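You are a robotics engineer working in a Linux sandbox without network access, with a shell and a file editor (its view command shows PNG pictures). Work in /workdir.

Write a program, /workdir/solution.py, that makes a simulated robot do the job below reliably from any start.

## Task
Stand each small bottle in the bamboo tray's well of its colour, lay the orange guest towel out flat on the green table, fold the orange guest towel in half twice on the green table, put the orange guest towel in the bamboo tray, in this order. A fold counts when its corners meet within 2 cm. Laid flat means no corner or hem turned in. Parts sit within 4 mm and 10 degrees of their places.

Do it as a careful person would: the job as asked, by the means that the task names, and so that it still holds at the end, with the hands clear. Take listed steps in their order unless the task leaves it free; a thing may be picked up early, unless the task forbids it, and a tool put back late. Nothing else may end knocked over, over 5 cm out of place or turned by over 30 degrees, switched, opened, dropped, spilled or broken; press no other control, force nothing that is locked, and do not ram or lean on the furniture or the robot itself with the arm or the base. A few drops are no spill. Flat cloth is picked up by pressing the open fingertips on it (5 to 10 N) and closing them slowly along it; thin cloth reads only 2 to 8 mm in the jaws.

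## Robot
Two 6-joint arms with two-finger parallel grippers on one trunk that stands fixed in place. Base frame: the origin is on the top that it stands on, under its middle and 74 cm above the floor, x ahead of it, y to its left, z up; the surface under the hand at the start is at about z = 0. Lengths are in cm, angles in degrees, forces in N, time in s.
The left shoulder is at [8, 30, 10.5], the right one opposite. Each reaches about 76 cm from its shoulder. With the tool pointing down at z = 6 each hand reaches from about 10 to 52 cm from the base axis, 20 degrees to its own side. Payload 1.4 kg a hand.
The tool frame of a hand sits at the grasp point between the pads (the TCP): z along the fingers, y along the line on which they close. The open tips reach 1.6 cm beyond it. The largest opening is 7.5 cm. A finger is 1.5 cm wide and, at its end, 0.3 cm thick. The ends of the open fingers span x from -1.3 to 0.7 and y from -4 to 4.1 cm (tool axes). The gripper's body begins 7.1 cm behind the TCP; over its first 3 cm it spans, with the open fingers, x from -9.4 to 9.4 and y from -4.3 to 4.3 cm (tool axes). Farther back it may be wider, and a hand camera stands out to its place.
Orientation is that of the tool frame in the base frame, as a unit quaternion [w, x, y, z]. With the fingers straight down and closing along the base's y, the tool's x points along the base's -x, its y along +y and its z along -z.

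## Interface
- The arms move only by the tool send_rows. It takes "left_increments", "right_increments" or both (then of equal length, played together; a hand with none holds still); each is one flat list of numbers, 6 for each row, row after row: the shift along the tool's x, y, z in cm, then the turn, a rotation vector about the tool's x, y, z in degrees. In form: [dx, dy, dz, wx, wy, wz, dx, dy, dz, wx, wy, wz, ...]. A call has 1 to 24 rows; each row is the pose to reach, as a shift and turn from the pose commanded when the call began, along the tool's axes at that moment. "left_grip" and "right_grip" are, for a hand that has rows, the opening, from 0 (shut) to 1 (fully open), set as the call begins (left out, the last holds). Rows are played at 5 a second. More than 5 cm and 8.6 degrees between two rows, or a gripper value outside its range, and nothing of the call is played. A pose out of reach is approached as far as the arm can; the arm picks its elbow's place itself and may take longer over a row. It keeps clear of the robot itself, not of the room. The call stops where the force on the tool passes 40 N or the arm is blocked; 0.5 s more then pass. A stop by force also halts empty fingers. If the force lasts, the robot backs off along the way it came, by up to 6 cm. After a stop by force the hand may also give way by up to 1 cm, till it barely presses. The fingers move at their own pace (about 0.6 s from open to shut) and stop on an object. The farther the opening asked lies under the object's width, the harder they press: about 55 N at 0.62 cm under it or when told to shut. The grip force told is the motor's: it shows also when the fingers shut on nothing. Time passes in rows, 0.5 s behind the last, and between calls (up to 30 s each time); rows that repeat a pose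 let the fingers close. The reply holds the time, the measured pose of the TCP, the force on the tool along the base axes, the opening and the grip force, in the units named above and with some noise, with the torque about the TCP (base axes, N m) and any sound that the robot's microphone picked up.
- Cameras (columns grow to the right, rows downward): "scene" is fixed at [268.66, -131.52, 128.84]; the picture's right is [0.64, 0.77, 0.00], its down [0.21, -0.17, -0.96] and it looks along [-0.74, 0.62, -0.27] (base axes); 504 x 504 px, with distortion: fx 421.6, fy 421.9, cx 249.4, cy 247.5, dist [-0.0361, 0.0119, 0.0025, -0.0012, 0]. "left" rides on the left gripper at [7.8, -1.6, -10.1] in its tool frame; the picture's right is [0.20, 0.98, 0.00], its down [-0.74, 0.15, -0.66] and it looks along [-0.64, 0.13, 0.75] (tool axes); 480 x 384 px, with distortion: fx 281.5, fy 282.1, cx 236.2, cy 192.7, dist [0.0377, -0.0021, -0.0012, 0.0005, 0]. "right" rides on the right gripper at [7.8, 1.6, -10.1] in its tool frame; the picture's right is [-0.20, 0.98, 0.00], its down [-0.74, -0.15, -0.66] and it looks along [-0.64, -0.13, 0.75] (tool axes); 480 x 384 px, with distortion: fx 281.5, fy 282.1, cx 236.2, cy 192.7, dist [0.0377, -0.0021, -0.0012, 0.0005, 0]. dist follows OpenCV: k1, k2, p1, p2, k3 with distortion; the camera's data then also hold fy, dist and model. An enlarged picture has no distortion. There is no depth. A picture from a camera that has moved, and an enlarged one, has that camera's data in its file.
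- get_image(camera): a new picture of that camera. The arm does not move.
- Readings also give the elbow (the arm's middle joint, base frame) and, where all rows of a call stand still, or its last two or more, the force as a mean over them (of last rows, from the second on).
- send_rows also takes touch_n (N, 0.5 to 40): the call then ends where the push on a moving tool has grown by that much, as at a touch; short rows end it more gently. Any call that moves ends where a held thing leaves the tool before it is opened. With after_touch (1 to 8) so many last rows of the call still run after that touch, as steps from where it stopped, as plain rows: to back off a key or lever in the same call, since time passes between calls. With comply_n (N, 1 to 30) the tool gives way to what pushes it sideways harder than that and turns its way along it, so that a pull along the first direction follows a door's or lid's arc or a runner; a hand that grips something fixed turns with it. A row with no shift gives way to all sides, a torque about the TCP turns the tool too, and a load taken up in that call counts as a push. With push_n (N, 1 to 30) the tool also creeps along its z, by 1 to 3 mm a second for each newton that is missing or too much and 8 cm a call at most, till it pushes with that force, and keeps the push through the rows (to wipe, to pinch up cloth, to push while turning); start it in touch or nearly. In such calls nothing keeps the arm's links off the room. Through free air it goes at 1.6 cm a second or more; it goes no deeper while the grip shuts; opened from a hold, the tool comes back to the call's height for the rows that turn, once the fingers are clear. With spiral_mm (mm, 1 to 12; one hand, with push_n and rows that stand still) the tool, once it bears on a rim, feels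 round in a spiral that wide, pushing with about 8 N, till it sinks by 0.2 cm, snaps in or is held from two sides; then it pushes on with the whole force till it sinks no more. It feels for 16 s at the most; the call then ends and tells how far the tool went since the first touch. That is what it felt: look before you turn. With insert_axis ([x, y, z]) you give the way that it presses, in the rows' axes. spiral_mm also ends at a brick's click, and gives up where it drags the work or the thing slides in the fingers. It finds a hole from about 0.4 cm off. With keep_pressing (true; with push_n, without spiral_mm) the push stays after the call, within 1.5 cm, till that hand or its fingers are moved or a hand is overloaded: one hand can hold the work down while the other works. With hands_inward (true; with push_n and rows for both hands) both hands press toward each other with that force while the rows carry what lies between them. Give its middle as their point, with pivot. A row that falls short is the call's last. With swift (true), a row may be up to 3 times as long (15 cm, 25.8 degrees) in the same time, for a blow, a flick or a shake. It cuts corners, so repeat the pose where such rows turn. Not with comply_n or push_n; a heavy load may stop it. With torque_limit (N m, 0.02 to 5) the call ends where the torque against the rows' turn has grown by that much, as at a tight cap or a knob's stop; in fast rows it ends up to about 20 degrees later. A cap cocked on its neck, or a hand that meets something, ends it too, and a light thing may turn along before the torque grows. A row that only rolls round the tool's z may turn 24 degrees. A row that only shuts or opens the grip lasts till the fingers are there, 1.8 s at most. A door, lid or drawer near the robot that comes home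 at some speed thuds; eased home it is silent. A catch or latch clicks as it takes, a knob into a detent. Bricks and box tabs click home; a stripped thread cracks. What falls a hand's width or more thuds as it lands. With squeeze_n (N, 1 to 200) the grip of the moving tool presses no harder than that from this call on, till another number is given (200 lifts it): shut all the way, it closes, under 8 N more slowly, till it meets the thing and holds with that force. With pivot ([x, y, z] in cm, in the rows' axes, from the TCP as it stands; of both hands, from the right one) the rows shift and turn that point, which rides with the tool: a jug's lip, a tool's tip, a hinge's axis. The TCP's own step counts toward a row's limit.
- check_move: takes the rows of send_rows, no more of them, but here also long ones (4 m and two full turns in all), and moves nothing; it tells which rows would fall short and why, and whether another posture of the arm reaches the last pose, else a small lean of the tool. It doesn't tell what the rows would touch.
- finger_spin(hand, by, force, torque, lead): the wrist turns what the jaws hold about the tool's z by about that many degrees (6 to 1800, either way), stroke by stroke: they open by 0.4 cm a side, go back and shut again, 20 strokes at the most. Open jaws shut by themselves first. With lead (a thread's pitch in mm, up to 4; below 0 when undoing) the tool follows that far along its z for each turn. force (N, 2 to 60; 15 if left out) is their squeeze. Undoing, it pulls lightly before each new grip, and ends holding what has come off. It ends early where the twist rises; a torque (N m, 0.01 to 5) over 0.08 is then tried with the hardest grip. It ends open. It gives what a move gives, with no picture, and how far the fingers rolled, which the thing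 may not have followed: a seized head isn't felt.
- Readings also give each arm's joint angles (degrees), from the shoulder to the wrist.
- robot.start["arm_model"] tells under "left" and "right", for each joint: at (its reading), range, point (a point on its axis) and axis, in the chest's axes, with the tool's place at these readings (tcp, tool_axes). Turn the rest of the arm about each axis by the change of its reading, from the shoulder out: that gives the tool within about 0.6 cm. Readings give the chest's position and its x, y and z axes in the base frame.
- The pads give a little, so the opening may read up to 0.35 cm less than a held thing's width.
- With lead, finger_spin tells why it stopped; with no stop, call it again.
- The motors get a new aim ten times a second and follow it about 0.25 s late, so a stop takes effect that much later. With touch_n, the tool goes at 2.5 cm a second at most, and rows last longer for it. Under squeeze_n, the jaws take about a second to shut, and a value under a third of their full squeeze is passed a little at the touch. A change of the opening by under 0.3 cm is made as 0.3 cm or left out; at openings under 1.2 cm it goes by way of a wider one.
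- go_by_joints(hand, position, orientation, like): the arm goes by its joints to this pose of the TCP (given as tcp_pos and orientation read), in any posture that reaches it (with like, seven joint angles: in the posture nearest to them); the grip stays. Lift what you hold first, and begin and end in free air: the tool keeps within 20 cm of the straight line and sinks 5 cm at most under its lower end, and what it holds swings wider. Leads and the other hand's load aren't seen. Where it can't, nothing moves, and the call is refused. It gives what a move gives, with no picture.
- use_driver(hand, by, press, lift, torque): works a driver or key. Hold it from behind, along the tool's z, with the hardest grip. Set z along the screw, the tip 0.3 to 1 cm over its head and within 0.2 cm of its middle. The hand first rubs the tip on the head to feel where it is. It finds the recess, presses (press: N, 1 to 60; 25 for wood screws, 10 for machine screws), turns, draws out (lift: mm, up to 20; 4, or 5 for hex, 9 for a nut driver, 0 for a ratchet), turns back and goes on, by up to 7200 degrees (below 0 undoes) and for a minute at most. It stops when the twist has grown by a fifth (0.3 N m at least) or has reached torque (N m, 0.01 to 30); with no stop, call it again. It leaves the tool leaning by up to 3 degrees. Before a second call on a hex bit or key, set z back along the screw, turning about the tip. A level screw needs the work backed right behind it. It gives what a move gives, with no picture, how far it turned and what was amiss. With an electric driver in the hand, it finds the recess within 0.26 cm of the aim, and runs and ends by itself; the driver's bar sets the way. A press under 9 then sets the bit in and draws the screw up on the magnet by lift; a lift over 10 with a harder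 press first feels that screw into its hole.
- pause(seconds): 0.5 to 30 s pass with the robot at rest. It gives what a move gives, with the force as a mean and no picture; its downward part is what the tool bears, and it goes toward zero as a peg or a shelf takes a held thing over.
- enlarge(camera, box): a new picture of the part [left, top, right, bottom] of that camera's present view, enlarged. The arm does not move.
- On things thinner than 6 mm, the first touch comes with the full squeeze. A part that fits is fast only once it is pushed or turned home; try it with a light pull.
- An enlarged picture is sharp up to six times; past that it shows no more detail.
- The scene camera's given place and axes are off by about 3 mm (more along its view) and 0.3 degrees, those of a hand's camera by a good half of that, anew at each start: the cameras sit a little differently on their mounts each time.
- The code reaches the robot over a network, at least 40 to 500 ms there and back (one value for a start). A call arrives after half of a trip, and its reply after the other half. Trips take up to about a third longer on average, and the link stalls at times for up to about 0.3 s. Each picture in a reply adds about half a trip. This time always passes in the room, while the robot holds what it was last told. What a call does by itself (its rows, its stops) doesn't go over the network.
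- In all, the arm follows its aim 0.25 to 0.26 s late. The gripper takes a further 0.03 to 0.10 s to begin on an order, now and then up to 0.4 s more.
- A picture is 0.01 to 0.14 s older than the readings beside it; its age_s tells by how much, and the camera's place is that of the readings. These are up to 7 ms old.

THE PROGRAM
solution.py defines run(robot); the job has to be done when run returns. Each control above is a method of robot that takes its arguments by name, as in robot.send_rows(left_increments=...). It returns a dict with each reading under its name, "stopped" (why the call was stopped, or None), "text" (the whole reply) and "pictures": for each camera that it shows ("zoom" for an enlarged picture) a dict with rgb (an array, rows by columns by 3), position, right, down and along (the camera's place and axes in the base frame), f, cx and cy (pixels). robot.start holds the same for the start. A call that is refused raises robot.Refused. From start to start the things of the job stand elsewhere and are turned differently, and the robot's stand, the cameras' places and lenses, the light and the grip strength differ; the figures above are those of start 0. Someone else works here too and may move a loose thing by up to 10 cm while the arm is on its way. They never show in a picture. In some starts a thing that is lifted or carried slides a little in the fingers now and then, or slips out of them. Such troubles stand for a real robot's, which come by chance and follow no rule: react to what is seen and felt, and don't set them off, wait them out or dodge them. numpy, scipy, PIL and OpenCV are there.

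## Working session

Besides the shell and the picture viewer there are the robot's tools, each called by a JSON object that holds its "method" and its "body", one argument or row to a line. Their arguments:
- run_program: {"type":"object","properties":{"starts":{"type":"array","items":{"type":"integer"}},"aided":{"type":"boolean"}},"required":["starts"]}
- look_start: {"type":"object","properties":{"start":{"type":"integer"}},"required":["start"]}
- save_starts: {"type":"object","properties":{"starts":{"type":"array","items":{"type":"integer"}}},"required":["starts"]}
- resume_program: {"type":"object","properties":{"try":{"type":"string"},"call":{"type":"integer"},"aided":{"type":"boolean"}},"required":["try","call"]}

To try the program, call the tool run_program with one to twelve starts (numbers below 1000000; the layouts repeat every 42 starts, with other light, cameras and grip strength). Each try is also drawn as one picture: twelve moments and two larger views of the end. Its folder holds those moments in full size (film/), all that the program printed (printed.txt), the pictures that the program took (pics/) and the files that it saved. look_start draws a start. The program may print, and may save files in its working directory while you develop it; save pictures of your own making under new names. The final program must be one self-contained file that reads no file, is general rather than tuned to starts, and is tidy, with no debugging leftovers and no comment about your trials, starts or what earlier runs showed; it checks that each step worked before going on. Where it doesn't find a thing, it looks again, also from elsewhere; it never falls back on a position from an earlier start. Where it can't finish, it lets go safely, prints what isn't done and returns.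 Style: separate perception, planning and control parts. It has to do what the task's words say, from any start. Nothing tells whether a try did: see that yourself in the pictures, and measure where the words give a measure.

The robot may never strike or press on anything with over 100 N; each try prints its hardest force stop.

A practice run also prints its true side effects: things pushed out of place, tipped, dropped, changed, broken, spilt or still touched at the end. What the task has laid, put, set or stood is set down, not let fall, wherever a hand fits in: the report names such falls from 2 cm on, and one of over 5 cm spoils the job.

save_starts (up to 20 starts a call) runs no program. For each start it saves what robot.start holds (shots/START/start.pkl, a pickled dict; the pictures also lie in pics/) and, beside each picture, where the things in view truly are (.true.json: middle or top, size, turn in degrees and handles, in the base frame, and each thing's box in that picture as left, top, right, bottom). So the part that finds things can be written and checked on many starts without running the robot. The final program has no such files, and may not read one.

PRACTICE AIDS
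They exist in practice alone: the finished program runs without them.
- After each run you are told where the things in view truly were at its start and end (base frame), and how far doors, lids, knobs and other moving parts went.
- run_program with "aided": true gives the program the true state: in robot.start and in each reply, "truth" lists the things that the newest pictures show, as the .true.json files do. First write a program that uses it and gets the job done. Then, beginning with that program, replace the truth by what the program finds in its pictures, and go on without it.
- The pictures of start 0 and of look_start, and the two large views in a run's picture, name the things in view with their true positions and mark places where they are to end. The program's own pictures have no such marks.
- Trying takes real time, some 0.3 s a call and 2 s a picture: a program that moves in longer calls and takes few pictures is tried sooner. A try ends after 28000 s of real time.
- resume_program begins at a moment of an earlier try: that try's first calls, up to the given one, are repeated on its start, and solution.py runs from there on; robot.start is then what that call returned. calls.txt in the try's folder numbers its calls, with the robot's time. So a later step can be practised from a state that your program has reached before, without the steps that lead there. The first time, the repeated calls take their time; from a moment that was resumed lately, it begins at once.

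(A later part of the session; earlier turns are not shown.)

```bash
cd /workdir; ls; cat exp/e27.py; cat exp/tw.py; cat exp/common.py
```

```text
__pycache__
bt.py
build.sh
cal0.pkl
cal0.py
cal1.py
cal2.pkl
cals.pkl
chk.pkl
col0.py
col3.pkl
dev.py
ds
ds.py
dsl.py
ed.py
exp
fake.py
kin0.py
lay.py
lay2.py
lib0.py
lm.py
mont.py
mrun.py
off.py
p1.py
p2.py
p3.py
p4.py
p5.py
per0.py
pics
pm.py
pnp0.py
runs
shots
sim.py
slides.pkl
solution.py
sph.pkl
src
start0
stops.py
summ.py
t1.py
t10.py
t11.py
t12.py
t13.py
t14.py
t15.py
t16.py
t17.py
t18.py
t19.py
t2.py
t20.py
t21.py
t22.py
t23.py
t24.py
t25.py
t26.py
t27.py
t28.py
t29.py
t3.py
t30.py
t31.py
t32.py
t33.py
t34.py
t35.py
t36.py
t37.py
t38.py
t39.py
t4.py
t40.py
t41.py
t42.py
t43.py
t44.py
t45.py
t46.py
t47.py
t48.py
t49.py
t5.py
t50.py
t51.py
t52.py
t53.py
t54.py
t55.py
t56.py
t57.py
t58.py
t59.py
t6.py
t60.py
t61.py
t62.py
t63.py
t64.py
t65.py
t66.py
t67.py
t7.py
t8.py
t9.py
tcal.py
tcal2.py
tcal3.py
tcal4.py
tcal5.py
tcal6.py
tcal7.py
tcol.py
tcol2.py
tcol3.py
tmap.py
tr.py
view
def ident(C):
    o=np.argsort(C[:,0]);near,far=o[:2],o[2:];near=near[np.argsort(C[near,1])];far=far[np.argsort(C[far,1])];return [far[0],near[0],near[1],far[1]]
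def state(robot,W,d,tag,S):
    d.zoom(c=(*S.centre,2),half=17);C,t=corners(robot);P=C[W.ids];L=S.local(P)-S.local(P[0]);f=lambda p:'(%.1f %.1f)'%tuple(p)
    if abs(L[3,1])>10: print(f'  {tag} n{robot.n} R',f(L[1]),'L',f(L[2]-L[3]),'z',*P[:,2],flush=True)
    else: print(f'  {tag} n{robot.n} BR',f(S.local(P[0])),'TR',f(L[1]),'TL',f(L[2]),'BL',f(L[3]),'z',*P[:,2],'top',t['top_z'],'d %.1f'%norm(L[:,None]-L).max(),flush=True)
def press(W,spot,floor,opening,push):
    k=W.skills;P=[(Pinch(spot[:2]-1.1*u,u,floor=floor),0) for u in direction(np.arange(0,180,30))]
    grips=min((W.plan({h:P}) for h in HANDS),key=lambda p:p[1])[0];(h,(pinch,q)),=grips.items();p,R=k.arms[h].pose(q)
    k.travel(h,hovering(k.arms[h],q),opening);k.glide({h:[(p+4*UP,R),(p+1.6*UP,R)]},2.0);k.glide({h:[(p+1*UP,R)]},SLOW)
    o=dict(push_n=push,insert_axis=(-UP@R).tolist())
    k.hold_still([h],12,**o);return h,o
def stroke(W,spot,floor,pull,push):
    k=W.skills;h,o=press(W,spot,floor,0,push);a=W.tips(h);F=k.force(h)
    if norm(pull)>0: k.shift({h:at_height(pull,0)},0.3,**o)
    print('   stroke',h[0],push,'z %.1f'%a[2],'F',F.round(0),k.force(h).round(0),'moved',(W.tips(h)-a).round(1),end='')
    k.shift({h:2.5*UP});k.withdraw()
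def try_top(W,spot,opening,steps):
    k=W.skills;h,o=press(W,spot,1.2,opening,7);z=W.tips(h)[2]
    for w in np.linspace(opening,0,steps+1)[1:]: k.set_jaws({h:w},2 if w else 4,**(o if steps>1 else {}))
    k.shift({h:2.5*UP});print(f' top {opening}/{steps} z{z:.1f} w{k.width(h)}',end='');k.shift({h:-1.5*UP});k.set_jaws({h:opening});k.shift({h:3*UP});k.withdraw()
@guarded
def run(robot):
    k,sc,d,W=wboot(robot);trace_spread(robot,W,d);v=[47,48,51,52,54,55,57,60,61,63,70,74].index(d.n);push=(2,4,7)[v%3]
    W.prepare();stage=0;tested=False
    for i in range(7):
        try: W.spread()
        except Setback as e: print('SB',e,end='');W.free_hands()
        stage=W.review(0)
        if stage: break
        if not tested and W.outline.area>800:
            tested=True;o=W.outline;cells=FINE_CELLS[::10,::10];cells=cells[(o.outside(cells)<-5)&(cells[...,0]<46)&(cells[...,0]>22)]
            for j,(op,n) in enumerate([(3.6,1),(3.6,4),(5.5,1),(5.5,4)]):
                if len(cells): try_top(W,cells[k.random.integers(len(cells))],op,n)
            print();stage=W.review(0)
    else: return
    W.ids=ident(corners(robot)[0]);W.halve();W.review(1);S=W.sheet();state(robot,W,d,'half',S)
    stroke(W,S.corners[1,1]-1.2*direction(S.yaw)-2.2*across(direction(S.yaw)),1.4,np.zeros(2),4);state(robot,W,d,'pat',S);W.review(2)
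    def shut():
        S=W.sheet();two=len(W.held)==2
        def tell(tag):
            d.zoom(c=W.tips('left'),half=9);P=corners(robot)[0][W.ids];t=W.tips('left');f=lambda p:'(%.1f %.1f)'%(S.local(p)[1]-y0,p[2]);print('  ',tag,f(t),'T',f(P[2]),'B',f(P[3]),end='')
        y0=S.local(W.tips('left'))[1]
        if two: tell('')
        for hand,pinch in W.held.items():
            openings=np.linspace(pinch.opening,0.5*pinch.layers,4)
            for before,after in zip(openings,openings[1:]) if pinch.layers>1 else ():
                k.shift({hand:at_height(pinch.inward*(before-after)/2*(0.01 if two and v>=9 else 1),0)},grips={hand:after if after>openings[-1] else 0})
                if two and hand=='left': tell('|')
        k.set_jaws(dict.fromkeys(W.held,0),4);print(' w',*(k.width(h) for h in W.held))
    keep=W.shut;W.shut=shut;lg=W.let_go
    def let_go(away):
        if len(W.held)==2: both(d);state(robot,W,d,'down',W.expected[0])
        lg(away)
    W.let_go=let_go
    for i in range(3):
        try: W.quarter()
        except Setback as e: print('SB',e,end='');W.free_hands()
        stage=W.review(2)
        if stage!=2: break
    W.shut=keep;W.let_go=lg
    if W.expected[1]!=4: return
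    S=W.sheet();state(robot,W,d,'packet',S);back,inward=S.edges((1,-1))
    for j in range(2):
        stroke(W,S.corners[1,-1]+4*back+6*inward,2.4,-1.2*inward,push);state(robot,W,d,'',S)
    W.review(3);W.stow();W.review(3);S=W.sheet();state(robot,W,d,'tray',S);back,inward=S.edges((1,-1))
    stroke(W,S.corners[1,-1]+4*back+6*inward,3.0,-1.0*inward,push);state(robot,W,d,'',S);print('DONE')

import glob
A=np.array
CALS=pickle.load(open('/workdir/cals.pkl','rb'));CAL={n:v[0] for n,v in CALS.items()}
def boot(robot,n=None):
    """Skills, Scene, Dev with a calibration saved earlier for the same start"""
    if n is None: n=which(robot)
    k,sc=restore(robot,CAL[n]);d=Dev(robot,k);d.n=n
    return k,sc,d
def over(k,h,c,dist=(38,55),spread=(22,15)):
    T=at_height(A(c)[:2]+np.mgrid[-1:2,-1:2].reshape(2,-1).T*spread,0)
    J,shown,f=k.viewpoints(h,T,dist,55)
    return k.view_from(h,J[(shown.sum(1)+f.min(1)*2-joint_distance(J,k.joints(h))/300).argmax()])
def grab(k,d,T,opening=3.5,push=7,look=False):
    """T: hand -> (xy, yaw)"""
    P={}
    for h,(p,yaw) in T.items():
        arm=k.arms[h];q=arm.reach(at_height(p,3.0),tool_axes(yaw));R=arm.pose(q)[1]
        if k.pose(h)[0][2]>9 and norm(k.pose(h)[0][:2]-p[:2])>8: k.travel(h,arm.reach(at_height(p,HOVER),R),opening)
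        P[h]=(p,R)
    d.pinch(P,opening,push,look,above=5)
def draw(o,name,marks=(),site=None):
    c=o.border.mean(0);g=plane_grid(c,32,.125,.3)[::-1,::-1]
    best=max(o.views,key=lambda v:v.sample(v.mask('towel'),at_height(FINE_CELLS[o.mask][::50],.3)).sum())
    im=np.ascontiguousarray((np.clip(best.sample(best.image,g),0,1)*255).astype(np.uint8))
    px=lambda p:np.round(np.stack([(c[1]+32-A(p)[...,1])*8,(c[0]+32-A(p)[...,0])*8],-1)).astype(np.int32)
    for p in px(o.border[::3]):
        if 0<=p.min() and p.max()<513: im[p[1],p[0]]=(0,0,255)
    for q in o.corners[:8]:
        cv2.circle(im,tuple(px(q.tip).tolist()),4,(255,255,255),1);cv2.putText(im,f'{q.doubt:.1f} {q.runs[0]:.0f}/{q.runs[1]:.0f}',tuple((px(q.tip)+[5,-4]).tolist()),0,.4,(255,255,255),1)
    for i,p in enumerate(marks): cv2.putText(im,str(i),tuple((px(p)+[-4,4]).tolist()),0,.45,(0,0,0),2)
    if site: cv2.polylines(im,[px(site.point(A([22,22,-22,-22]),A([14.5,-14.5,-14.5,14.5])))],True,(0,255,255),1)
    os.makedirs('pics',exist_ok=True);cv2.imwrite(f'pics/o_{name}.png',im[...,::-1])
def corners(robot):
    for o in robot.truth or []:
        if 'towel' in o['name']: return A(o['own_corners']),o
    return np.zeros((4,3)),dict(lies_open=0,top_z=0)
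def show(robot,W,tag):
    C,o=corners(robot);draw(W.outline,f'{robot.n:03d}_{tag}',C,W.site)
    print(tag,'n',robot.n,'C',C.tolist(),'open',o['lies_open'],'top',o['top_z'],'area',round(W.outline.area),flush=True);return C
SITES={17:(A([36.,0]),0),14:(A([36,-5.]),0),3:(A([36.,0]),0),8:(A([36.,-1]),0),1:(A([36.,-2]),3),26:(A([35.,-4]),0),32:(A([39.,-18]),-3),39:(A([35.,15]),0)}
def wboot(robot,n=None):
    k,sc,d=boot(robot,n);W=TowelWork(k,sc);sc.bottles.update({c+'2':Bottle(at_height(w,TRAY_FLOOR),UP) for c,w in sc.tray.wells.items()});sc.bottles.update({o['name']:Bottle(at_height(o['centre'],.4),UP) for o in d.truth or [] if 'bottle' in o['name']});W.site=Site(*SITES.get(d.n,SITES[17]));return k,sc,d,W
def nearest(o,p): return min(o.corners,key=lambda c:norm(c.tip-A(p)[:2]))
def both(d): [d.pic(h) for h in HANDS]

def sheet_line(W,yaw=None):
    S=W.outline.sheet(W.site.yaw if yaw is None else yaw);print('  sheet',S.centre,round(S.yaw,1),S.size,[(c.tip.round(1).tolist(),round(float(c.doubt),1)) for c in S.corners.values()],'rag',round(S.raggedness,1),flush=True);return S
def trace_work(W,d,zoom=True,pics=False,cy=None):
    """prints after takes, carries and releases"""
    k=W.skills
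    def wrapm(name,after):
        f=getattr(W,name)
        def g(*a,**kw):
            r=None
            try: r=f(*a,**kw);return r
            finally: after(r)
        setattr(W,name,g)
    def st(tag): print(' ',tag,d.r.n,*(f"{h[0]} {W.tips(h).round(1)} w{k.width(h)}" for h in W.held),flush=True)
    def tw(tag):
        if zoom: d.towel('   '+tag,c=(34,W.site.centre[1] if cy is None else cy,6),half=24)
    def shut(r):
        st('shut')
        if pics:[d.pic(h) for h in W.held]
    wrapm('shut',shut);wrapm('shift_seen',lambda r:print('  shift',r));wrapm('tension',lambda r:print('  T',round(W.span(),1),np.round(r,1),end=''))
    if zoom: wrapm('carry',lambda r:(st('carry'),tw('')))
    wrapm('let_go',lambda r:tw('open'))

def hook(W,name,after,before=None):
    f=getattr(W,name)
    def g(*a,**kw):
        if before: before(*a,**kw)
        r=f(*a,**kw);after(r);return r
    setattr(W,name,g)
def trace_spread(robot,W,d,verbose=False):
    k=W.skills;st={'C':np.zeros((4,3)),'stage':0}
    def looked(o):
        C,t=corners(robot);st['C']=C;st['open']=t['lies_open'];draw(W.outline,f'{robot.n:03d}',C,W.site)
    def reviewed(stage):
        C=st['C'];o=W.outline;S=W.sheet();was=st['stage']
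        print(f" n{robot.n} t{k.readings['clock']:.0f} S{was}>{stage} {st['open']}",end='')
        if was or st['open']>.9: print(f" sz {S.size.round(1)} rag {S.raggedness:.1f}",end='')
        if was:
            L=S.local(C);two=W.expected[1]==2;i=np.argsort(C[:,2]+10*(L[:,1]>0)*two);D=norm(C[:,None,:2]-C[:,:2]);E=W.expected[0]
            off=L[i[[1,3]]]-L[i[[0,2]]] if two else L[i[1:]]-L[i[0]]
            print(f' at {S.centre.round()} {S.yaw:.0f} off',*('(%.1f %.1f)'%tuple(p) for p in off),'d',np.sort(D,1)[:,1].max().round(1) if two else D.max().round(1),end='')
            d.zoom(c=(*S.centre,2),half=17)
        print(flush=True)
    def chosen(G):
        print(' ',*(f"c{norm(st['C'][:,:2]-p.point).argmin()}+{norm(st['C'][:,:2]-p.point).min():.0f}" for h,(p,q) in G.items()),end=' ')
    def stretched(span):
        print(f'span {span:.1f}',end='')
        if verbose: d.zoom(c=(42,W.site.centre[1],22),half=32)
    def folded(sheet,fold,grips):
        print(f'  fold {fold.pull:.0f}',end=' ')
    hook(W,'look',looked);hook(W,'review',reviewed,lambda stage:st.update(stage=stage));hook(W,'seize',lambda r:0,chosen);hook(W,'stretch',stretched);hook(W,'fold',lambda r:0,folded)
    hook(W,'draw_in',lambda r:print(' DRAW',r,end=''));hook(W,'shake_out',lambda r:0,lambda:print('  SHAKE',end=''))
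    hook(W,'prepare',lambda r:print('site',W.site.centre,W.site.yaw));hook(W,'shut',lambda r:print('w',*(k.width(h) for h in W.held),end=' '))

def which(robot):
    k=robot.start.get('pictures',{}).get('scene') or robot.get_image(camera='scene')['pictures']['scene']
    return min(CALS,key=lambda n:norm(CALS[n][1]-k['position']))
def snapper(robot,W,d,S):
    def snap(tag,hands=None):
        hands=list(W.held) if hands is None else hands
        C,_=corners(robot);c=np.mean([W.tips(h) for h in hands],0) if hands else C.mean(0)
        d.zoom(c=at_height(c,max(c[2]-8,3)),half=22);C,o=corners(robot)
        f=lambda P:' '.join('(%.1f %.1f %.1f)'%(*S.local(p),p[2]) for p in P)
        print(f'   {tag} {robot.n} C',f(C),'|',f([W.tips(h) for h in hands]),'d %.1f'%norm(C[:,None,:2]-C[:,:2]).max(),o['lies_open'],flush=True)
    return snap
def top_view(W,d,hand='left'):
    W.expected=ideal_sheet(W.scene.tray.bed,heading(W.scene.tray.along),SHEET_SIZES[3]),4
    W.review(3)

# ---------------- dev helpers
import time,pickle,os,sys
np.set_printoptions(precision=2,suppress=True,linewidth=170)
class Dev:
    def __init__(s,robot,m=None):
        s.r=robot;s.t0=time.time();s.truth=robot.start.get('truth')
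        if 'left' not in robot.start.get('pictures',{}) or 'right' not in robot.start.get('pictures',{}):
            P={}
            for h in HANDS: r=robot.get_image(camera=h);P[h]=r['pictures'][h]
            robot.start=dict(robot.pause(seconds=0.5));robot.start['pictures']=P
        s.m=m or Motion(robot)
    def say(s,tag,*hands):
        l=s.m.readings
        for h in hands or HANDS:
            p,R=s.m.pose(h);print(f"{tag} {h[0]} t={l['clock']:.0f} p={p} z={R[:,2]} F={s.m.force(h)} w={l[h+'_width']} g={l[h+'_grip_force']} {l['stopped'] or ''}",flush=True)
    def zoom(s,c=(33,0,8),half=36):
        k=s.sc=getattr(s,'sc',None) or s.r.start['pictures'].get('scene') or s.r.get_image(camera='scene')['pictures']['scene']
        X=np.array([k['right'],k['down'],k['along']])@(np.array(c)-k['position']);u=X[:2]/X[2]*k['f']+[k['cx'],k['cy']];r=half/X[2]*k['f']
        r=s.r.enlarge(camera='scene',box=[int(v) for v in np.clip([u[0]-r,u[1]-r,u[0]+r,u[1]+r],0,503)])
        if r.get('truth'): s.truth=r['truth']
    def pic(s,h):
        r=s.r.get_image(camera=h)
        if r.get('truth'): s.truth=r['truth']
        return r['pictures'][h]
    def towel(s,tag='',**kw):
        s.zoom(**kw)
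        for o in s.truth or []:
            if 'towel' in o['name']:
                C=np.array(o['own_corners']);print(tag,'TOWEL',o['own_corners'],'top',o['top_z'],'open',o['lies_open'],'edges',norm(C-np.roll(C,-1,0)),flush=True);return C
    def goq(s,goals):
        s.m.follow({h:np.linspace(s.m.joints(h),q,40) for h,q in goals.items()})
    def pinch(s,T,opening=3.5,push=7,look=False,above=4):
        """T: hand -> (xy, axes)"""
        m=s.m
        m.glide({h:[(at_height(p,2+above),R)] for h,(p,R) in T.items()},grips={h:opening for h in T})
        m.shift({h:-UP*(above-1.5) for h in T});s.say('near',*T)
        m.hold_still(T,10,push_n=push);s.say('push',*T)
        if look:[s.pic(h) for h in T]
        m.set_jaws({h:0 for h in T},6,push_n=push);s.say('shut',*T)
REST=np.array([0,-5,95,85,0,0.])
class Tap:
    def __init__(s,r): s.r=r;s.log=[];s.start=r.start;s.Refused=r.Refused;s.n=0;s.truth=None;s.trace=[]
    def __getattr__(s,n):
        f=getattr(s.r,n)
        def g(**k):
            r=f(**k);s.n+=1
            if r.get('truth'): s.truth=r['truth']
            if n=='get_image' and k['camera']!='scene': s.log.append((k['camera'],{'pictures':r['pictures'],'truth':r.get('truth'),'n':s.n}))
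            if 'clock' in r: s.trace.append((s.n,n,k,{a:b for a,b in r.items() if a not in('pictures','truth','text')}))
            if r.get('stopped') and 'sank and' not in r['stopped']: print('STOPPED',s.n,r['stopped'][:90])
            return r
        return g
    def save(s): pickle.dump((dict(s.start),s.log),open('log.pkl','wb'));pickle.dump(s.trace,open('trace.pkl','wb'))

def save_state(k,sc,name='state.pkl'):
    pickle.dump(dict(errors={h:k.arms[h].errors for h in HANDS},wells=sc.tray.wells,along=sc.tray.along,bottles={c:(b.foot,b.axis) for c,b in sc.bottles.items()}),open(name,'wb'))
def restore(robot,run):
    """Skills and Scene of an earlier run, for a resumed program"""
    start,log=pickle.load(open(f'/workdir/runs/{run}/log.pkl','rb'));st=pickle.load(open(f'/workdir/runs/{run}/state.pkl','rb'))
    now=robot.pause(seconds=0.5);robot.start=start;k=Skills(robot);k.readings=now
    for h in HANDS:k.arms[h].set_errors(st['errors'][h])
    sc=Scene(k);scan=[View(k.cameras[h],r['pictures'][h]) for h,r in log[:10]]
    sc.table=TableMap(scan);sc.tray=Tray(st['wells'],scan);sc.tray.__init__(st['wells'],scan);sc.bottles={c:Bottle(*b) for c,b in st['bottles'].items()}
    save_state(k,sc);return k,sc
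def guarded(f):
    def run(robot):
        import traceback
        robot=Tap(robot)
        try: f(robot)
        except Exception as e: print('FAILED',robot.n,repr(e),[f'{t.name}:{t.lineno}' for t in traceback.extract_tb(e.__traceback__)][1:])
        finally: robot.save()
    return run
```

```bash
cd /workdir; cat src/60_towel.py; cat src/34_plan_towel.py
```

```text
class ClothSkills:
    """Looking at the towel, pinching it, carrying it and letting it go."""

    def __init__(self, skills, scene):
        self.skills, self.scene = skills, scene
        self.outline = None
        self.held, self.twists = {}, {}

    def clearance(self, hand, neighbour=None):
        arm, blocks = self.skills.arms[hand], self.scene.blocks()
        return lambda joints: arm.clearance(joints, blocks, neighbour, PINCH_OPENING, floor=-1.5)

    def holds(self, hand):
        return 0.12 < self.skills.width(hand) < 3.0

    def tips(self, hand):
        return fingertips(*self.skills.pose(hand))

    def span(self):
        return norm(self.tips("left") - self.tips("right"))

    def views_of(self, hand, targets, count):
        """Steep views from different places that together show the points, each if they can twice."""
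        skills = self.skills
        joints, shown, fineness = skills.viewpoints(hand, at_height(targets, 0), (30, 52), 60)
        places = skills.arms[hand].camera(joints)[0]
        worth = shown * np.sqrt(np.maximum(fineness, 0)) * unit(places[:, None] - at_height(targets, 0))[..., 2] ** 2
        views, seen, apart = [], np.zeros(len(targets)), np.ones(len(joints))
        while len(views) < count and shown.any():
            best = (worth @ 0.1 ** seen * apart / np.sum(0.1 ** seen) - joint_distance(joints, skills.joints(hand)) / 2000).argmax()
            views.append(skills.view_from(hand, joints[best]))
            seen, apart = seen + shown[best], np.minimum(apart, 0.3 + norm(places - places[best]) / 25)
        return views

    def look(self, targets, layers=1):
        """Takes the towel's outline round some points, with more views of any stretch of it that was hidden."""
        hand, views = nearest_hand(targets.mean(axis=0)), []
        self.skills.park(OTHER[hand])
        for count in (2, 1, 1, 1):
            views += self.views_of(hand, targets, count)
            self.outline = Outline(views, self.scene.table, layers)
            hidden = self.outline.border[self.outline.is_hidden]
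            if len(hidden) < 10:
                break
            targets = (hidden[::5, None] + 4 * direction(np.arange(0, 360, 90))).reshape(-1, 2)
        self.skills.park(hand)
        return self.outline

    def shift_seen(self, hand, point, guess=np.zeros(2), reach=2.0, edges=None):
        """How far the border round a point, or a corner with these edges, has moved, if this hand's camera shows it."""
        view = self.skills.snap(hand)
        if view.sample(view.lit, at_height(self.outline.border_near(point) + guess, TOWEL_THICKNESS)).mean() < 0.6:
            return guess
        later = Outline([view], self.scene.table, self.outline.layers)
        shift = self.outline.shift_to(later, point, guess, reach)
        return shift if edges is None else later.crossing(point + shift, edges) - point

    def plan(self, choices):
        """The best pinches and postures for some hands, while any other hand is parked."""
        bodies = {hand: None if OTHER[hand] in choices else self.skills.arms[OTHER[hand]].all_spheres(parked(OTHER[hand])) for hand in choices}
        return plan_pinches(self.skills.arms, choices, {hand: self.clearance(hand, bodies[hand]) for hand in choices})

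    def approach(self, grips, exact):
        """Brings the open hands above their (pinch, posture) grips; gives the poses that a last look calls for."""
        skills = self.skills
        if grips is None:
            raise Setback("the hands can't get at the towel")
        poses = {hand: skills.arms[hand].pose(joints) for hand, (_, joints) in grips.items()}
        hovers = {hand: hovering(skills.arms[hand], joints) for hand, (_, joints) in grips.items()}
        for hand in sorted(poses, key=lambda hand: (skills.gap(hand, hovers[hand]) < 3, -norm(poses[hand][0] - skills.arms[hand].base))):
            skills.travel(hand, hovers[hand], grips[hand][0].opening)
        for hand, (pinch, _) in grips.items():
            try:
                shift = pinch.inward * (self.shift_seen(hand, pinch.point) @ pinch.inward)
                poses[hand] = poses[hand][0] + at_height(shift, 0), poses[hand][1]
            except Setback:
                if exact:
                    raise
        return poses

    def take(self, grips, exact=True):
        """Presses the open fingertips down, closes them along the cloth and lifts it a little."""
        skills, poses = self.skills, self.approach(grips, exact)
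        if not skills.glide({hand: [(place + 4 * UP, axes), (place + 1.6 * UP, axes)] for hand, (place, axes) in poses.items()}, 2.0):
            raise Setback("something is in the way of the towel")
        skills.glide({hand: [(place + 1.0 * UP, axes)] for hand, (place, axes) in poses.items()}, SLOW)
        down = unit(np.sum([-UP @ axes for _, axes in poses.values()], axis=0))
        self.held = {hand: pinch for hand, (pinch, _) in grips.items()}
        rows = 8 + int(3 * max(pinch.floor for pinch in self.held.values()))
        skills.hold_still(poses, rows, push_n=PINCH_PUSH, insert_axis=down.tolist())
        self.shut()
        skills.shift(dict.fromkeys(poses, 2.5 * UP))
        self.twists = self.twists_of(grips)
        if not all(self.holds(hand) and skills.width(hand) > 0.3 * (pinch.layers > 1) for hand, pinch in self.held.items()):
            raise Setback("the pinch did not take the towel")

    def shut(self):
        """On several layers the hand follows the closing jaws, so that the finger on the cloth does not drag the top one."""
        skills = self.skills
        for hand, pinch in self.held.items():
            openings = np.linspace(pinch.opening, 0.5 * pinch.layers, 4)
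            for before, after in zip(openings, openings[1:]) if pinch.layers > 1 else ():
                skills.shift({hand: at_height(pinch.inward * (before - after) / 2, 0)}, grips={hand: after if after > openings[-1] else 0})
        skills.set_jaws(dict.fromkeys(self.held, 0), 4)

    @staticmethod
    def line(tips):
        return heading(tips["left"] - tips["right"]) if len(tips) == 2 else 0.0

    def twists_of(self, grips):
        """Each hand's yaw against the line between the hands."""
        line = self.line({hand: pinch.point for hand, (pinch, _) in grips.items()})
        return {hand: yaw_and_slant(self.skills.arms[hand].pose(joints)[1])[0] - line for hand, (_, joints) in grips.items()}

    def plan_way(self, starts, ways, twists):
        """Joint paths that take the fingertips through waypoints; two hands also turn with the line between them."""
        skills, hands = self.skills, list(ways)
        arms = [skills.arms[hand] for hand in hands]
        keys = np.stack([[[*fingertips(*arm.pose(starts[arm.hand])), 0], *with_turns(ways[arm.hand])] for arm in arms], axis=1)
        counts = 1 + (norm(np.diff(keys[..., :3], axis=0)).max(axis=1) / 3).astype(int)
        steps = np.concatenate([keys[:1]] + [np.linspace(a, b, count + 1)[1:] for a, b, count in zip(keys, keys[1:], counts)])
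        tips = steps[..., :3]
        yaws = np.reshape(self.line(dict(zip(hands, tips.swapaxes(0, 1)))), (-1, 1)) + steps[..., 3] + [twists[hand] for hand in hands]

        def gaps(joints):
            bodies = {hand: arm.all_spheres(joints[..., i, :], PINCH_OPENING) for i, (hand, arm) in enumerate(zip(hands, arms))}
            return np.stack([self.clearance(hand, bodies.get(OTHER[hand], skills.body(OTHER[hand])))(joints[..., i, :])
                             for i, hand in enumerate(hands)], -1)

        paths = plan_carrying(arms, [starts[hand] for hand in hands], tips, yaws, gaps)
        if Arm.joint_margin(paths[1:]).min() < -1 or np.abs(np.diff(paths, axis=0)).max() > 40 or gaps(paths).min() < min(gaps(paths[0]).min() - 0.3, 0):
            raise Setback("there is no clear way for the hands with the towel")
        return dict(zip(hands, paths.swapaxes(0, 1)))

    def carry(self, ways, pace=3.0, checked=True):
        arrived = self.skills.follow(self.plan_way({hand: self.skills.joints(hand) for hand in ways}, ways, self.twists), pace)
        self.twists = {hand: self.twists[hand] + with_turns(way)[-1, 3] for hand, way in ways.items()}
        if checked and not all(map(self.holds, ways)):
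            raise Setback("the towel has slipped from the fingers")
        if not arrived:
            raise Setback("a hand with the towel was stopped on its way")

    def let_go(self, away):
        """Opens the jaws and draws the fingers away from the edge that they held, so that it falls flat."""
        skills, held, self.held = self.skills, self.held, {}
        skills.set_jaws({hand: pinch.opening for hand, pinch in held.items()}, 3)
        places = {hand: skills.pose(hand)[0] + at_height(1.5 * away, 1.0) for hand in held}
        skills.glide({hand: [(place, None), (place + 1.5 * UP, None)] for hand, place in places.items()}, 2.5)
        skills.withdraw()


class TowelWork(ClothSkills):
    """Spreads the towel, folds it and puts it in the tray."""

    def __init__(self, skills, scene):
        super().__init__(skills, scene)
        self.site = self.expected = None
        self.far_end_smooth, self.drawn_in, self.hangings, self.missed = False, False, 0, []

    def run(self):
        """Takes the step that is due, and after each looks how far the work has got."""
        steps, stage, stalls = (self.spread, self.halve, self.quarter, self.stow), 0, 0
        persist(self.prepare, 3, self.skills.withdraw)
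        for _ in range(TOWEL_MOVES):
            try:
                steps[stage]()
            except Setback as setback:
                print(f"Trying again: {setback}.")
                persist(self.free_hands, 2)
            reached = persist(lambda: self.review(stage), 3, self.search)
            stalls = stalls + 1 if reached == stage else 0
            stage = reached if stalls <= 2 * stage else 0
            if stage == len(steps):
                return
        raise Setback("the towel does not come to lie as it should")

    def prepare(self):
        views = self.scene.map_middle()
        self.site = plan_site(self.skills.arms.values(), self.scene.table)
        self.look(Outline(views, self.scene.table).border[::15])

    def search(self):
        """Finds the towel where it was not expected."""
        self.skills.withdraw()
        place, layers = self.expected
        self.expected = Outline(self.scene.scan(), self.scene.table, layers).sheet(place.yaw), layers

    def review(self, stage):
        """The stage reached after a step: the next one or the same one, or else, after a second look, the very first."""
        place, layers = self.expected
        targets = place.point(*np.mgrid[-1:1:9j, -1:1:5j].reshape(2, -1) * (place.size[:, None] / 2 + 2))
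        for _ in range(2 if stage else 1):
            targets = self.look(targets, layers).border[::15]
            for reached in (stage + 1, stage):
                if reached and self.has_reached(reached):
                    return reached
        return 0

    def sheet(self):
        return self.outline.sheet(self.expected[0].yaw)

    def has_reached(self, stage):
        border = self.outline.border
        if stage == 1:
            return self.sheet().measures(*SHEET_SIZES[1], 1.4) and self.scene.table.clutter.side_distance(border).min() > -1
        if stage == 4:
            return self.sheet().measures(*SHEET_SIZES[3], 2.5) and self.scene.tray.bed_distance(border).max() < 1
        return self.sheet().measures(*SHEET_SIZES[stage], 2.0)

    def abreast(self, frame, span, stages):
        """Waypoints for the holding hands side by side, from (ahead, height) in a frame."""
        return {hand: [frame.point(ahead, SIDE[hand] * span / 2, z) for ahead, z in stages] for hand in self.held}

    def plan_pair(self, left, right):
        wanted = across(unit(left.tip - right.tip))
        return self.plan({"left": list(corner_pinches(left, wanted)), "right": list(corner_pinches(right, wanted))})

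    def rank_pairs(self):
        """Pairs of corners with their costs, first those most like the ends of a short edge, by choice where the towel lies smooth."""
        def cost_of(pair):
            tips = np.array([corner.tip for corner in pair])
            failures = sum(np.sum(norm(tips - point) < 3.5) for point in self.missed)
            nearness = self.site.local(self.outline.border)[:, 0].max() - self.site.local(tips)[:, 0].mean()
            return pair_cost(*pair) + self.skills.random.uniform() + 2 * failures + self.far_end_smooth * min(nearness / 8, 3)

        pairs = [pair for pair in itertools.combinations(self.outline.corners[:9], 2) if norm(pair[0].tip - pair[1].tip) > 12]
        return sorted(((cost_of(pair), pair) for pair in pairs), key=lambda entry: entry[0])

    def choose_grips(self, ranking):
        """The cost of the best pair that the hands can take, and the grips for it or None."""
        best, least = (np.inf, None), WORST_PAIR
        for cost, pair in ranking:
            for left, right in (pair, pair[::-1]):
                if cost < least and left.tip[1] > right.tip[1] - 10 and self.scene.table.inside([left.tip, right.tip]).min() > 1.2:
                    grips, effort = self.plan_pair(left, right)
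                    if cost + effort / 15 < least:
                        best, least = (cost, grips), cost + effort / 15
        return best

    def tension(self):
        self.skills.hold_still(HANDS, 2)
        return (self.skills.force("right") - self.skills.force("left"))[:2] @ across(direction(self.site.yaw))

    def stretch(self):
        """Hangs the towel up and draws the hands apart till its top edge is taut; gives their span."""
        span = min(self.span(), TOWEL_WIDTH - 7)
        ways = self.abreast(self.site, span, [HANGING])
        middle = np.mean([self.tips(hand) for hand in HANDS], axis=0)
        lifted = {hand: at_height(middle + (self.tips(hand) - middle) * span / self.span(), 15) for hand in HANDS}
        self.carry({hand: [lifted[hand], *ways[hand]] for hand in HANDS})
        slack = self.tension()
        while span < WIDEST_SPAN:
            span += 1.5
            self.carry(self.abreast(self.site, span, [HANGING]), 1.0)
            if self.tension() > slack + 7:
                break
        return self.span() - 1.0

    def lay(self, layings):
        """Lets the hanging towel down in the first of some (frame, span, stages) ways that the arms can go."""
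        starts = {hand: self.skills.joints(hand) for hand in self.held}
        for frame, span, stages in layings:
            try:
                self.plan_way(starts, self.abreast(frame, span, stages), self.twists)
            except Setback:
                continue
            self.carry(self.abreast(frame, span, stages[:1]), 1.5)
            self.skills.hold_still(self.held, 4)
            self.carry(self.abreast(frame, span, stages[1:]), 2.5)
            self.far_end_smooth = frame is self.site and len(self.held) == 2
< truncated lines 273-429 >
...* TOWEL_WIDTH / 2)[:2] for end in (1, -1))
            costs += np.maximum(norm(far - arm.base[:2]) - 51, 0) ** 2 / 30 + np.maximum(19 - norm(near), 0) ** 2 / 6
            cramped = np.maximum(1.3 - norm((near - arm.base[:2]) / [9.5, 14.5]), 0)
            costs += 10 * cramped + 100 * np.maximum(cramped - 0.2, 0)
        found.append((costs.min(), Site(centres[costs.argmin()], yaw)))
    return min(found, key=lambda entry: entry[0])[1]


def landing(drop, start, end):
    """(Ahead, height) stages that lay a hanging cloth; they begin shallow, or its hem would buckle under."""
    stages = [(start, drop + 1.5), (start - 0.24 * drop, 0.94 * drop)]
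    if start - end < 0.9 * drop:
        return stages + [(end + 2, 0.63 * drop), (end, 1.0)]
    return stages + [(start - 0.41 * drop, 0.83 * drop), (end + 4, 4), (end, 1.0)]


def plan_layings(site, span):
    """Ways to lay the towel, the best first, as (frame, span, stages).

    Held by a short edge, it is laid at its whole length. A long edge is turned to run along the site.
    Else the edge that hangs free, which comes to lie smooth, is laid within the hands' reach.
    """
    flap = Pinch(site.centre, UP).flap
    drop = TOWEL_LENGTH - flap
    if abs(span - (TOWEL_WIDTH - 2 * PINCH_INSET)) < 2.4:
        for shift, spare in ((0, 5.0), (0, 2.0), (1.5, 2.0), (3, 2.0)):
            yield site, span, landing(drop, TOWEL_LENGTH / 2 + shift + spare, flap + shift - TOWEL_LENGTH / 2)
    if span > TOWEL_WIDTH:
        for turned, shift in itertools.product((-90, 90, -65, 65, -40, 40), (1, 5)):
            yield Site(site.point(shift, 0)[:2], site.yaw + turned), span, landing(TOWEL_WIDTH - flap, 14, -10.5)
    for start, end in ((22, -13), (16, -9)):
        yield site, min(span, TOWEL_WIDTH - 1), landing(drop, start, end)


def turning_over(ends, way, length, layers):
    """Waypoints that fold an edge over a cloth of this length, down onto the ends: those before a last look, and after."""
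    top = 2 * layers * TOWEL_THICKNESS
    peak = [(length / 2 - 1.5, 0.69 * length)] if layers == 1 else []
    parts = [*peak, (length / 2 - 0.5, length / 2 - 7), (length / 5, top + 0.22 * length)], [(2.5, top + 3), (0, top + 0.3)]
    return [{hand: [at_height(end - back * way, z) for back, z in part] for hand, end in ends.items()} for part in parts]


@dataclass
class Fold:
    """Pinches, the points of the lower layer that they are to meet, the way there, and how far the cloth is drawn against it."""
    pinches: dict
    goals: dict
    way: np.ndarray
    length: float
    pull: float = 0.0

    def turn(self, hand):
        """How far a hand turns to end as the mirror image of its pinch."""
        return 2 * wrap(heading(self.way) - heading(self.pinches[hand].inward))

    def outward(self, hand):
        return direction(heading(self.pinches[hand].inward) + self.turn(hand))

    def waypoints(self, shifts=None):
        shifts = shifts or dict.fromkeys(HANDS, -self.pull * self.way)
        ends = {hand: self.goals[hand] + shifts[hand] - self.outward(hand) * pinch.flap for hand, pinch in self.pinches.items()}
        over, down = turning_over(ends, self.way, self.length, self.pinches["left"].layers)
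        return {hand: with_turns(points, self.turn(hand) * np.arange(1, len(points) + 1) / len(points)) for hand, points in over.items()}, down


def plan_first_fold(arms, sheet, twists, spare):
    """The near edge onto the far one, which is drawn in to easy reach; a little askew, which the second fold evens out."""
    way, pinches, goals = direction(sheet.yaw), {}, {}
    for hand in HANDS:
        near, far = (sheet.corners[end, SIDE[hand]] for end in (-1, 1))
        pinches[hand] = corner_pinch(near, direction(sheet.yaw - 45 * SIDE[hand]), direction(sheet.yaw - twists[hand] * SIDE[hand]))
        offset = pinches[hand].point - near
        goals[hand] = far + offset - 2 * way * (offset @ way) + (0.3 * SIDE[hand] - LAYER_SLIP) * across(way)
    pulls = np.arange(2.0, 18.0)
    beyond = np.max([norm(goals[hand] - np.outer(pulls, way) - arms[hand].base[:2]) for hand in HANDS], axis=0) - FOLD_REACH
    return Fold(pinches, goals, way, TOWEL_LENGTH, pulls[np.maximum(beyond, 0).argmin()] + spare)


def plan_second_fold(sheet):
    """The left side of the halved towel onto the right one, so that the closed side will face the tray."""
    along = direction(sheet.yaw)
    places = {edge: {hand: sheet.corners[SIDE[hand], edge] - SIDE[hand] * 2.2 * along for hand in HANDS} for edge in (1, -1)}
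    return Fold({hand: Pinch(place, -across(along), 2) for hand, place in places[1].items()},
                {hand: place + 1.0 * across(along) - 0.2 * along for hand, place in places[-1].items()}, -across(along), TOWEL_WIDTH)


def awkwardness(place, table):
    """How badly the halved towel lies for the second fold: the hands hinder each other unless it is turned to the left."""
    ahead, left = place.centre
    wanted = np.interp(left, [-20, 0, 16], [15, 27, 48])
    room = table.room(place.point(*rim_of(SHEET_SIZES[2]).T)).min()
    return max(wanted - place.yaw, place.yaw - wanted - 10, 0) / 5 + max(abs(ahead - 32.5) - 2.5, 0) / 2 + max(2.5 - room, 0)


def plan_turnings(sheet, table):
    """Straight pulls on the left end of the fold that swing the halved towel round, the best first: (cost, pinch, waypoints, place)."""
    pinch = Pinch(sheet.corners[-1, 1] - 3 * across(direction(sheet.yaw)), direction(sheet.yaw), 2)
    hitch, options = pinch.point + 2.5 * pinch.inward, []
    arm = norm(hitch - sheet.centre)
    for bearing in range(140, 250, 10):
        step, lead = direction(sheet.yaw + bearing), heading(hitch - sheet.centre)
        way, turned = [], 0.0
        for distance in range(1, 22):
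            turned += np.degrees(step @ across(direction(lead + turned)) / trailing_length(sheet.size, arm))
            way.append([*hitch + distance * step, 3.0, turned])
            place = Site(way[-1][:2] - arm * direction(lead + turned), sheet.yaw + turned)
            options.append((awkwardness(place, table) + distance / 20 + abs(bearing - 180) / 100, pinch, way[::-3][::-1], place))
    return sorted(options, key=lambda option: option[0])


def trailing_length(size, arm):
    """A flat thing towed at this distance from its middle runs as if on an axle that far behind the hitch."""
    return arm + size @ size / 12 / arm


def plan_stowing(sheet, tray):
    """A pinch at the middle of the closed side, and waypoints that tow the folded towel square over the tray's rim."""
    middle = (sheet.corners[1, 1] + sheet.corners[-1, 1]) / 2
    pinch = Pinch(middle, -across(direction(sheet.yaw)), 4, TRAY_TOP * (tray.side_distance(middle) < 2))
    bed, length = Site(tray.bed, heading(across(tray.along))), trailing_length(sheet.size, 6.0) - 2
    first = pinch.point + pinch.inward * (length + 3)
    last = bed.point(np.clip(bed.local(first)[0] + 25, -length - 10, -length - 4), 0)[:2]
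    handle = norm(last - first) / 3
    curve = BPoly(np.array([first, first - handle * pinch.inward, last - handle * direction(bed.yaw), last])[:, None], [0, 1])
    shares = np.linspace(0, 1, 10 if bed.local(last - first + bed.centre)[0] > 2 else 1)
    leads = unit(curve(shares, 1))
    hitches = np.vstack([at_height(curve(shares) + length * leads, np.minimum(4.5 + 3 * shares, 6)), bed.point(3, 0, 6),
                         bed.point(sheet.size[1] / 2 + 0.7 - pinch.flap, 0, TRAY_TOP + 0.5)])
    return pinch, with_turns(hitches, wrap(np.append(heading(leads), [bed.yaw] * 2) - heading(-pinch.inward)))


def with_turns(points, turns=0.0):
    """Waypoints with a fourth number: how far the hand is to have turned there."""
    points = np.array(points, float)
    return points if points.shape[1] == 4 else at_radius(points, turns)


def pair_cost(first, second):
    """How unlike the two ends of the towel's short edge two corners of the outline are."""
    chord = second.tip - first.tip
    askew = sum(np.degrees(np.arccos(min((corner.edges @ unit(sign * chord)).max(), 1))) for corner, sign in ((first, 1), (second, -1)))
    spare = TOWEL_WIDTH - norm(chord)
    return first.doubt + second.doubt + min(askew / 25, 3) + max(spare, 0) / 4 + np.clip(-2 * (spare + 1.5), 0, 6)


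def slanted_axes(yaw, slant):
    """Tool orientation whose camera looks toward yaw, with the fingers tipped by a plane vector of degrees."""
    return from_rotvec(at_height(-across(slant), 0)) @ tool_axes(yaw)


def yaw_and_slant(axes):
    slant = unit(axes[:2, 2]) * np.degrees(np.arccos(np.clip(-axes[2, 2], -1, 1)))
    return np.array([heading(-(slanted_axes(0, -slant) @ FINGERS_DOWN @ axes)[:, 0]), *slant])


def fingertips(place, axes):
    return place + TIP_REACH * axes[..., 2]


@dataclass
class Pinch:
    """A pinch across an edge of the cloth: one fingertip on the table just outside `point`, the other on the cloth."""
    point: np.ndarray
    inward: np.ndarray
    layers: int = 1
    floor: float = 0.0

    @property
    def opening(self):
        return PINCH_OPENING + 0.5 * (self.layers - 1)

    @property
    def flap(self):
        """How far beyond the fingertips the edge comes to lie when it is let go."""
        return self.opening - PINCH_OUTSIDE - 0.85

    def pose(self, yaw, lean):
        """The tool's pose; it tips toward the cloth by as much as the cloth is thick."""
        rise = 0.4 * self.layers - 0.2
        tipped = from_rotvec(at_height(-across(self.inward) * np.degrees(rise / self.opening), 0))
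        axes = tipped @ tool_axes(yaw, lean)
        middle = self.point + self.inward * (self.opening / 2 - PINCH_OUTSIDE) - 0.3 * direction(yaw)
        return at_height(middle, self.floor + rise / 2) - TIP_REACH * axes[..., 2], axes


def corner_pinch(tip, middle, inward):
    """The pinch that closes along `inward` at a corner whose middle runs off along `middle`."""
    return Pinch(tip + PINCH_INSET * np.sqrt(2) * (middle - inward * (middle @ inward)), inward)


def corner_pinches(corner, wanted):
    """The ways to pinch a corner, each with a cost for closing along another direction than the wanted one."""
    middle = unit(corner.edges.sum(axis=0))
    half = np.degrees(np.arccos(middle @ corner.edges[0]))
    for turned in np.linspace(-1, 1, 5) * min(half, 90 - half):
        inward = direction(heading(middle) + turned)
        yield corner_pinch(corner.tip, middle, inward), np.degrees(np.arccos(min(abs(inward @ wanted), 1))) / 4


def top_pinch(point, inward):
    """A pinch with both fingertips on the cloth, which takes its top layer only; it feels its way down from high up."""
    return Pinch(point, inward, floor=TRAY_TOP + 0.3)


def top_pinches(outline):
    """Top pinches with their costs: near the corners, or else anywhere."""
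    for corner in outline.corners[:6]:
        middle = unit(corner.edges.sum(axis=0))
        yield top_pinch(corner.tip + 4.5 * middle, middle), 5 * corner.doubt
    cells = FINE_CELLS[::20, ::20]
    for cell in cells[outline.outside(cells) < -2.5][::3]:
        yield top_pinch(cell, direction(0)), 40


def hovering(arm, joints):
    place, axes = arm.pose(joints)
    return arm.reach(at_height(place, CLOTH_HOVER), axes)


def plan_pinches(arms, choices, clearances):
    """For each hand, one of its (pinch, cost) choices and a posture for it, clear of the other hand; and the cost."""
    yaws, leans = np.mgrid[-90:91:180, -12:37:4].reshape(2, -1)
    options = {}
    for hand, pinches in choices.items():
        rated = []
        for pinch, extra in pinches:
            joints, costs = rated_postures(arms[hand], *pinch.pose(heading(pinch.inward) + yaws, leans), clearances[hand])
            rated += zip(costs + extra + np.abs(leans) / 5, itertools.repeat(pinch), joints)
        options[hand] = sorted(rated, key=lambda option: option[0])[:60]
    costs = sum(np.ix_(*([option[0] for option in options[hand]] for hand in options)))
    if len(options) == 2:
        postures = {hand: np.array([option[2] for option in options[hand]]) for hand in options}
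        for stage in (postures, {hand: hovering(arms[hand], joints) for hand, joints in postures.items()}):
            first, second = (arms[hand].all_spheres(joints, PINCH_OPENING)[:, 7:] for hand, joints in stage.items())
            gaps = sphere_gap(first[:, None], second) - 1.0
            costs = np.where(gaps < 0.1, np.inf, costs + 5 * np.maximum(2 - gaps, 0))
    if costs.min() == np.inf:
        return None, np.inf
    best = np.unravel_index(costs.argmin(), costs.shape)
    return {hand: options[hand][index][1:] for hand, index in zip(options, best)}, costs.min()


def plan_carrying(arms, starts, tips, yaws, gaps):
    """Joint paths that take the fingertips of one or both hands through points (step, hand, xyz).

    The hands stay as upright, and as near their yaws (step, hand), as their joints and the gaps allow.
    Each hand's yaw and slant are sought as seen from its shoulder, where they change least.
    """
    bearings = heading(tips - [arm.base for arm in arms])
    first = np.array([yaw_and_slant(turn(2, -bearing) @ arm.pose(joints)[1]) for arm, joints, bearing in zip(arms, starts, bearings[0])])
    firmness = np.interp(tips[..., 2:], [4, 16], [1 / 8, 1 / 30])
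    steps = norm(np.diff(tips, axis=0)).max(axis=1) + 0.3
    smoothing = np.kron(np.diff(np.eye(len(tips)), axis=0) / (3 * np.sqrt(steps))[:, None], np.eye(first.size))

    def postures(angles):
        axes = turn(2, bearings) @ slanted_axes(angles[..., 0], angles[..., 1:])
        places = tips - TIP_REACH * axes[..., 2]
        return np.stack([arm.solve(places[..., i, :], axes[..., i, :, :]) for i, arm in enumerate(arms)], -2)

    def strains(angles):
        joints = postures(angles)
        awry = np.concatenate([wrap(angles[..., :1] + (bearings - yaws)[..., None]), angles[..., 1:]], -1) * firmness
        beyond = np.maximum(7 - np.minimum(joints - JOINT_LOW, JOINT_HIGH - joints), 0)
        close = 4 * np.maximum(1.5 - gaps(joints), 0)[..., None]
        return np.concatenate([awry, beyond, close], -1).reshape(angles.shape[:-2] + (-1,))

    def unpacked(values):
        return np.concatenate([first.ravel(), values]).reshape(tips.shape)

    def misfits(values):
        return np.concatenate([strains(unpacked(values)).ravel(), smoothing @ unpacked(values).ravel()])

    def slopes(values):
        nudges = 0.2 * np.eye(first.size).reshape(-1, 1, *first.shape)
        changes = (strains(unpacked(values) + nudges) - strains(unpacked(values) - nudges)) / 0.4
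        return np.vstack([block_diag(*changes.transpose(1, 2, 0)), smoothing])[:, first.size:]

    guesses = np.tile(first * [1, 0, 0], (40, len(tips), 1, 1))
    guesses[..., 1] = 3.0 * np.arange(40)[:, None, None]
    upright = np.minimum(Arm.joint_margin(postures(guesses)), 5).argmax(axis=0)
    guess = np.take_along_axis(guesses, upright[None, ..., None], 0)[0]
    best = least_squares(misfits, guess[1:].ravel(), slopes, ftol=1e-3, max_nfev=60)
    return postures(unpacked(best.x))
```

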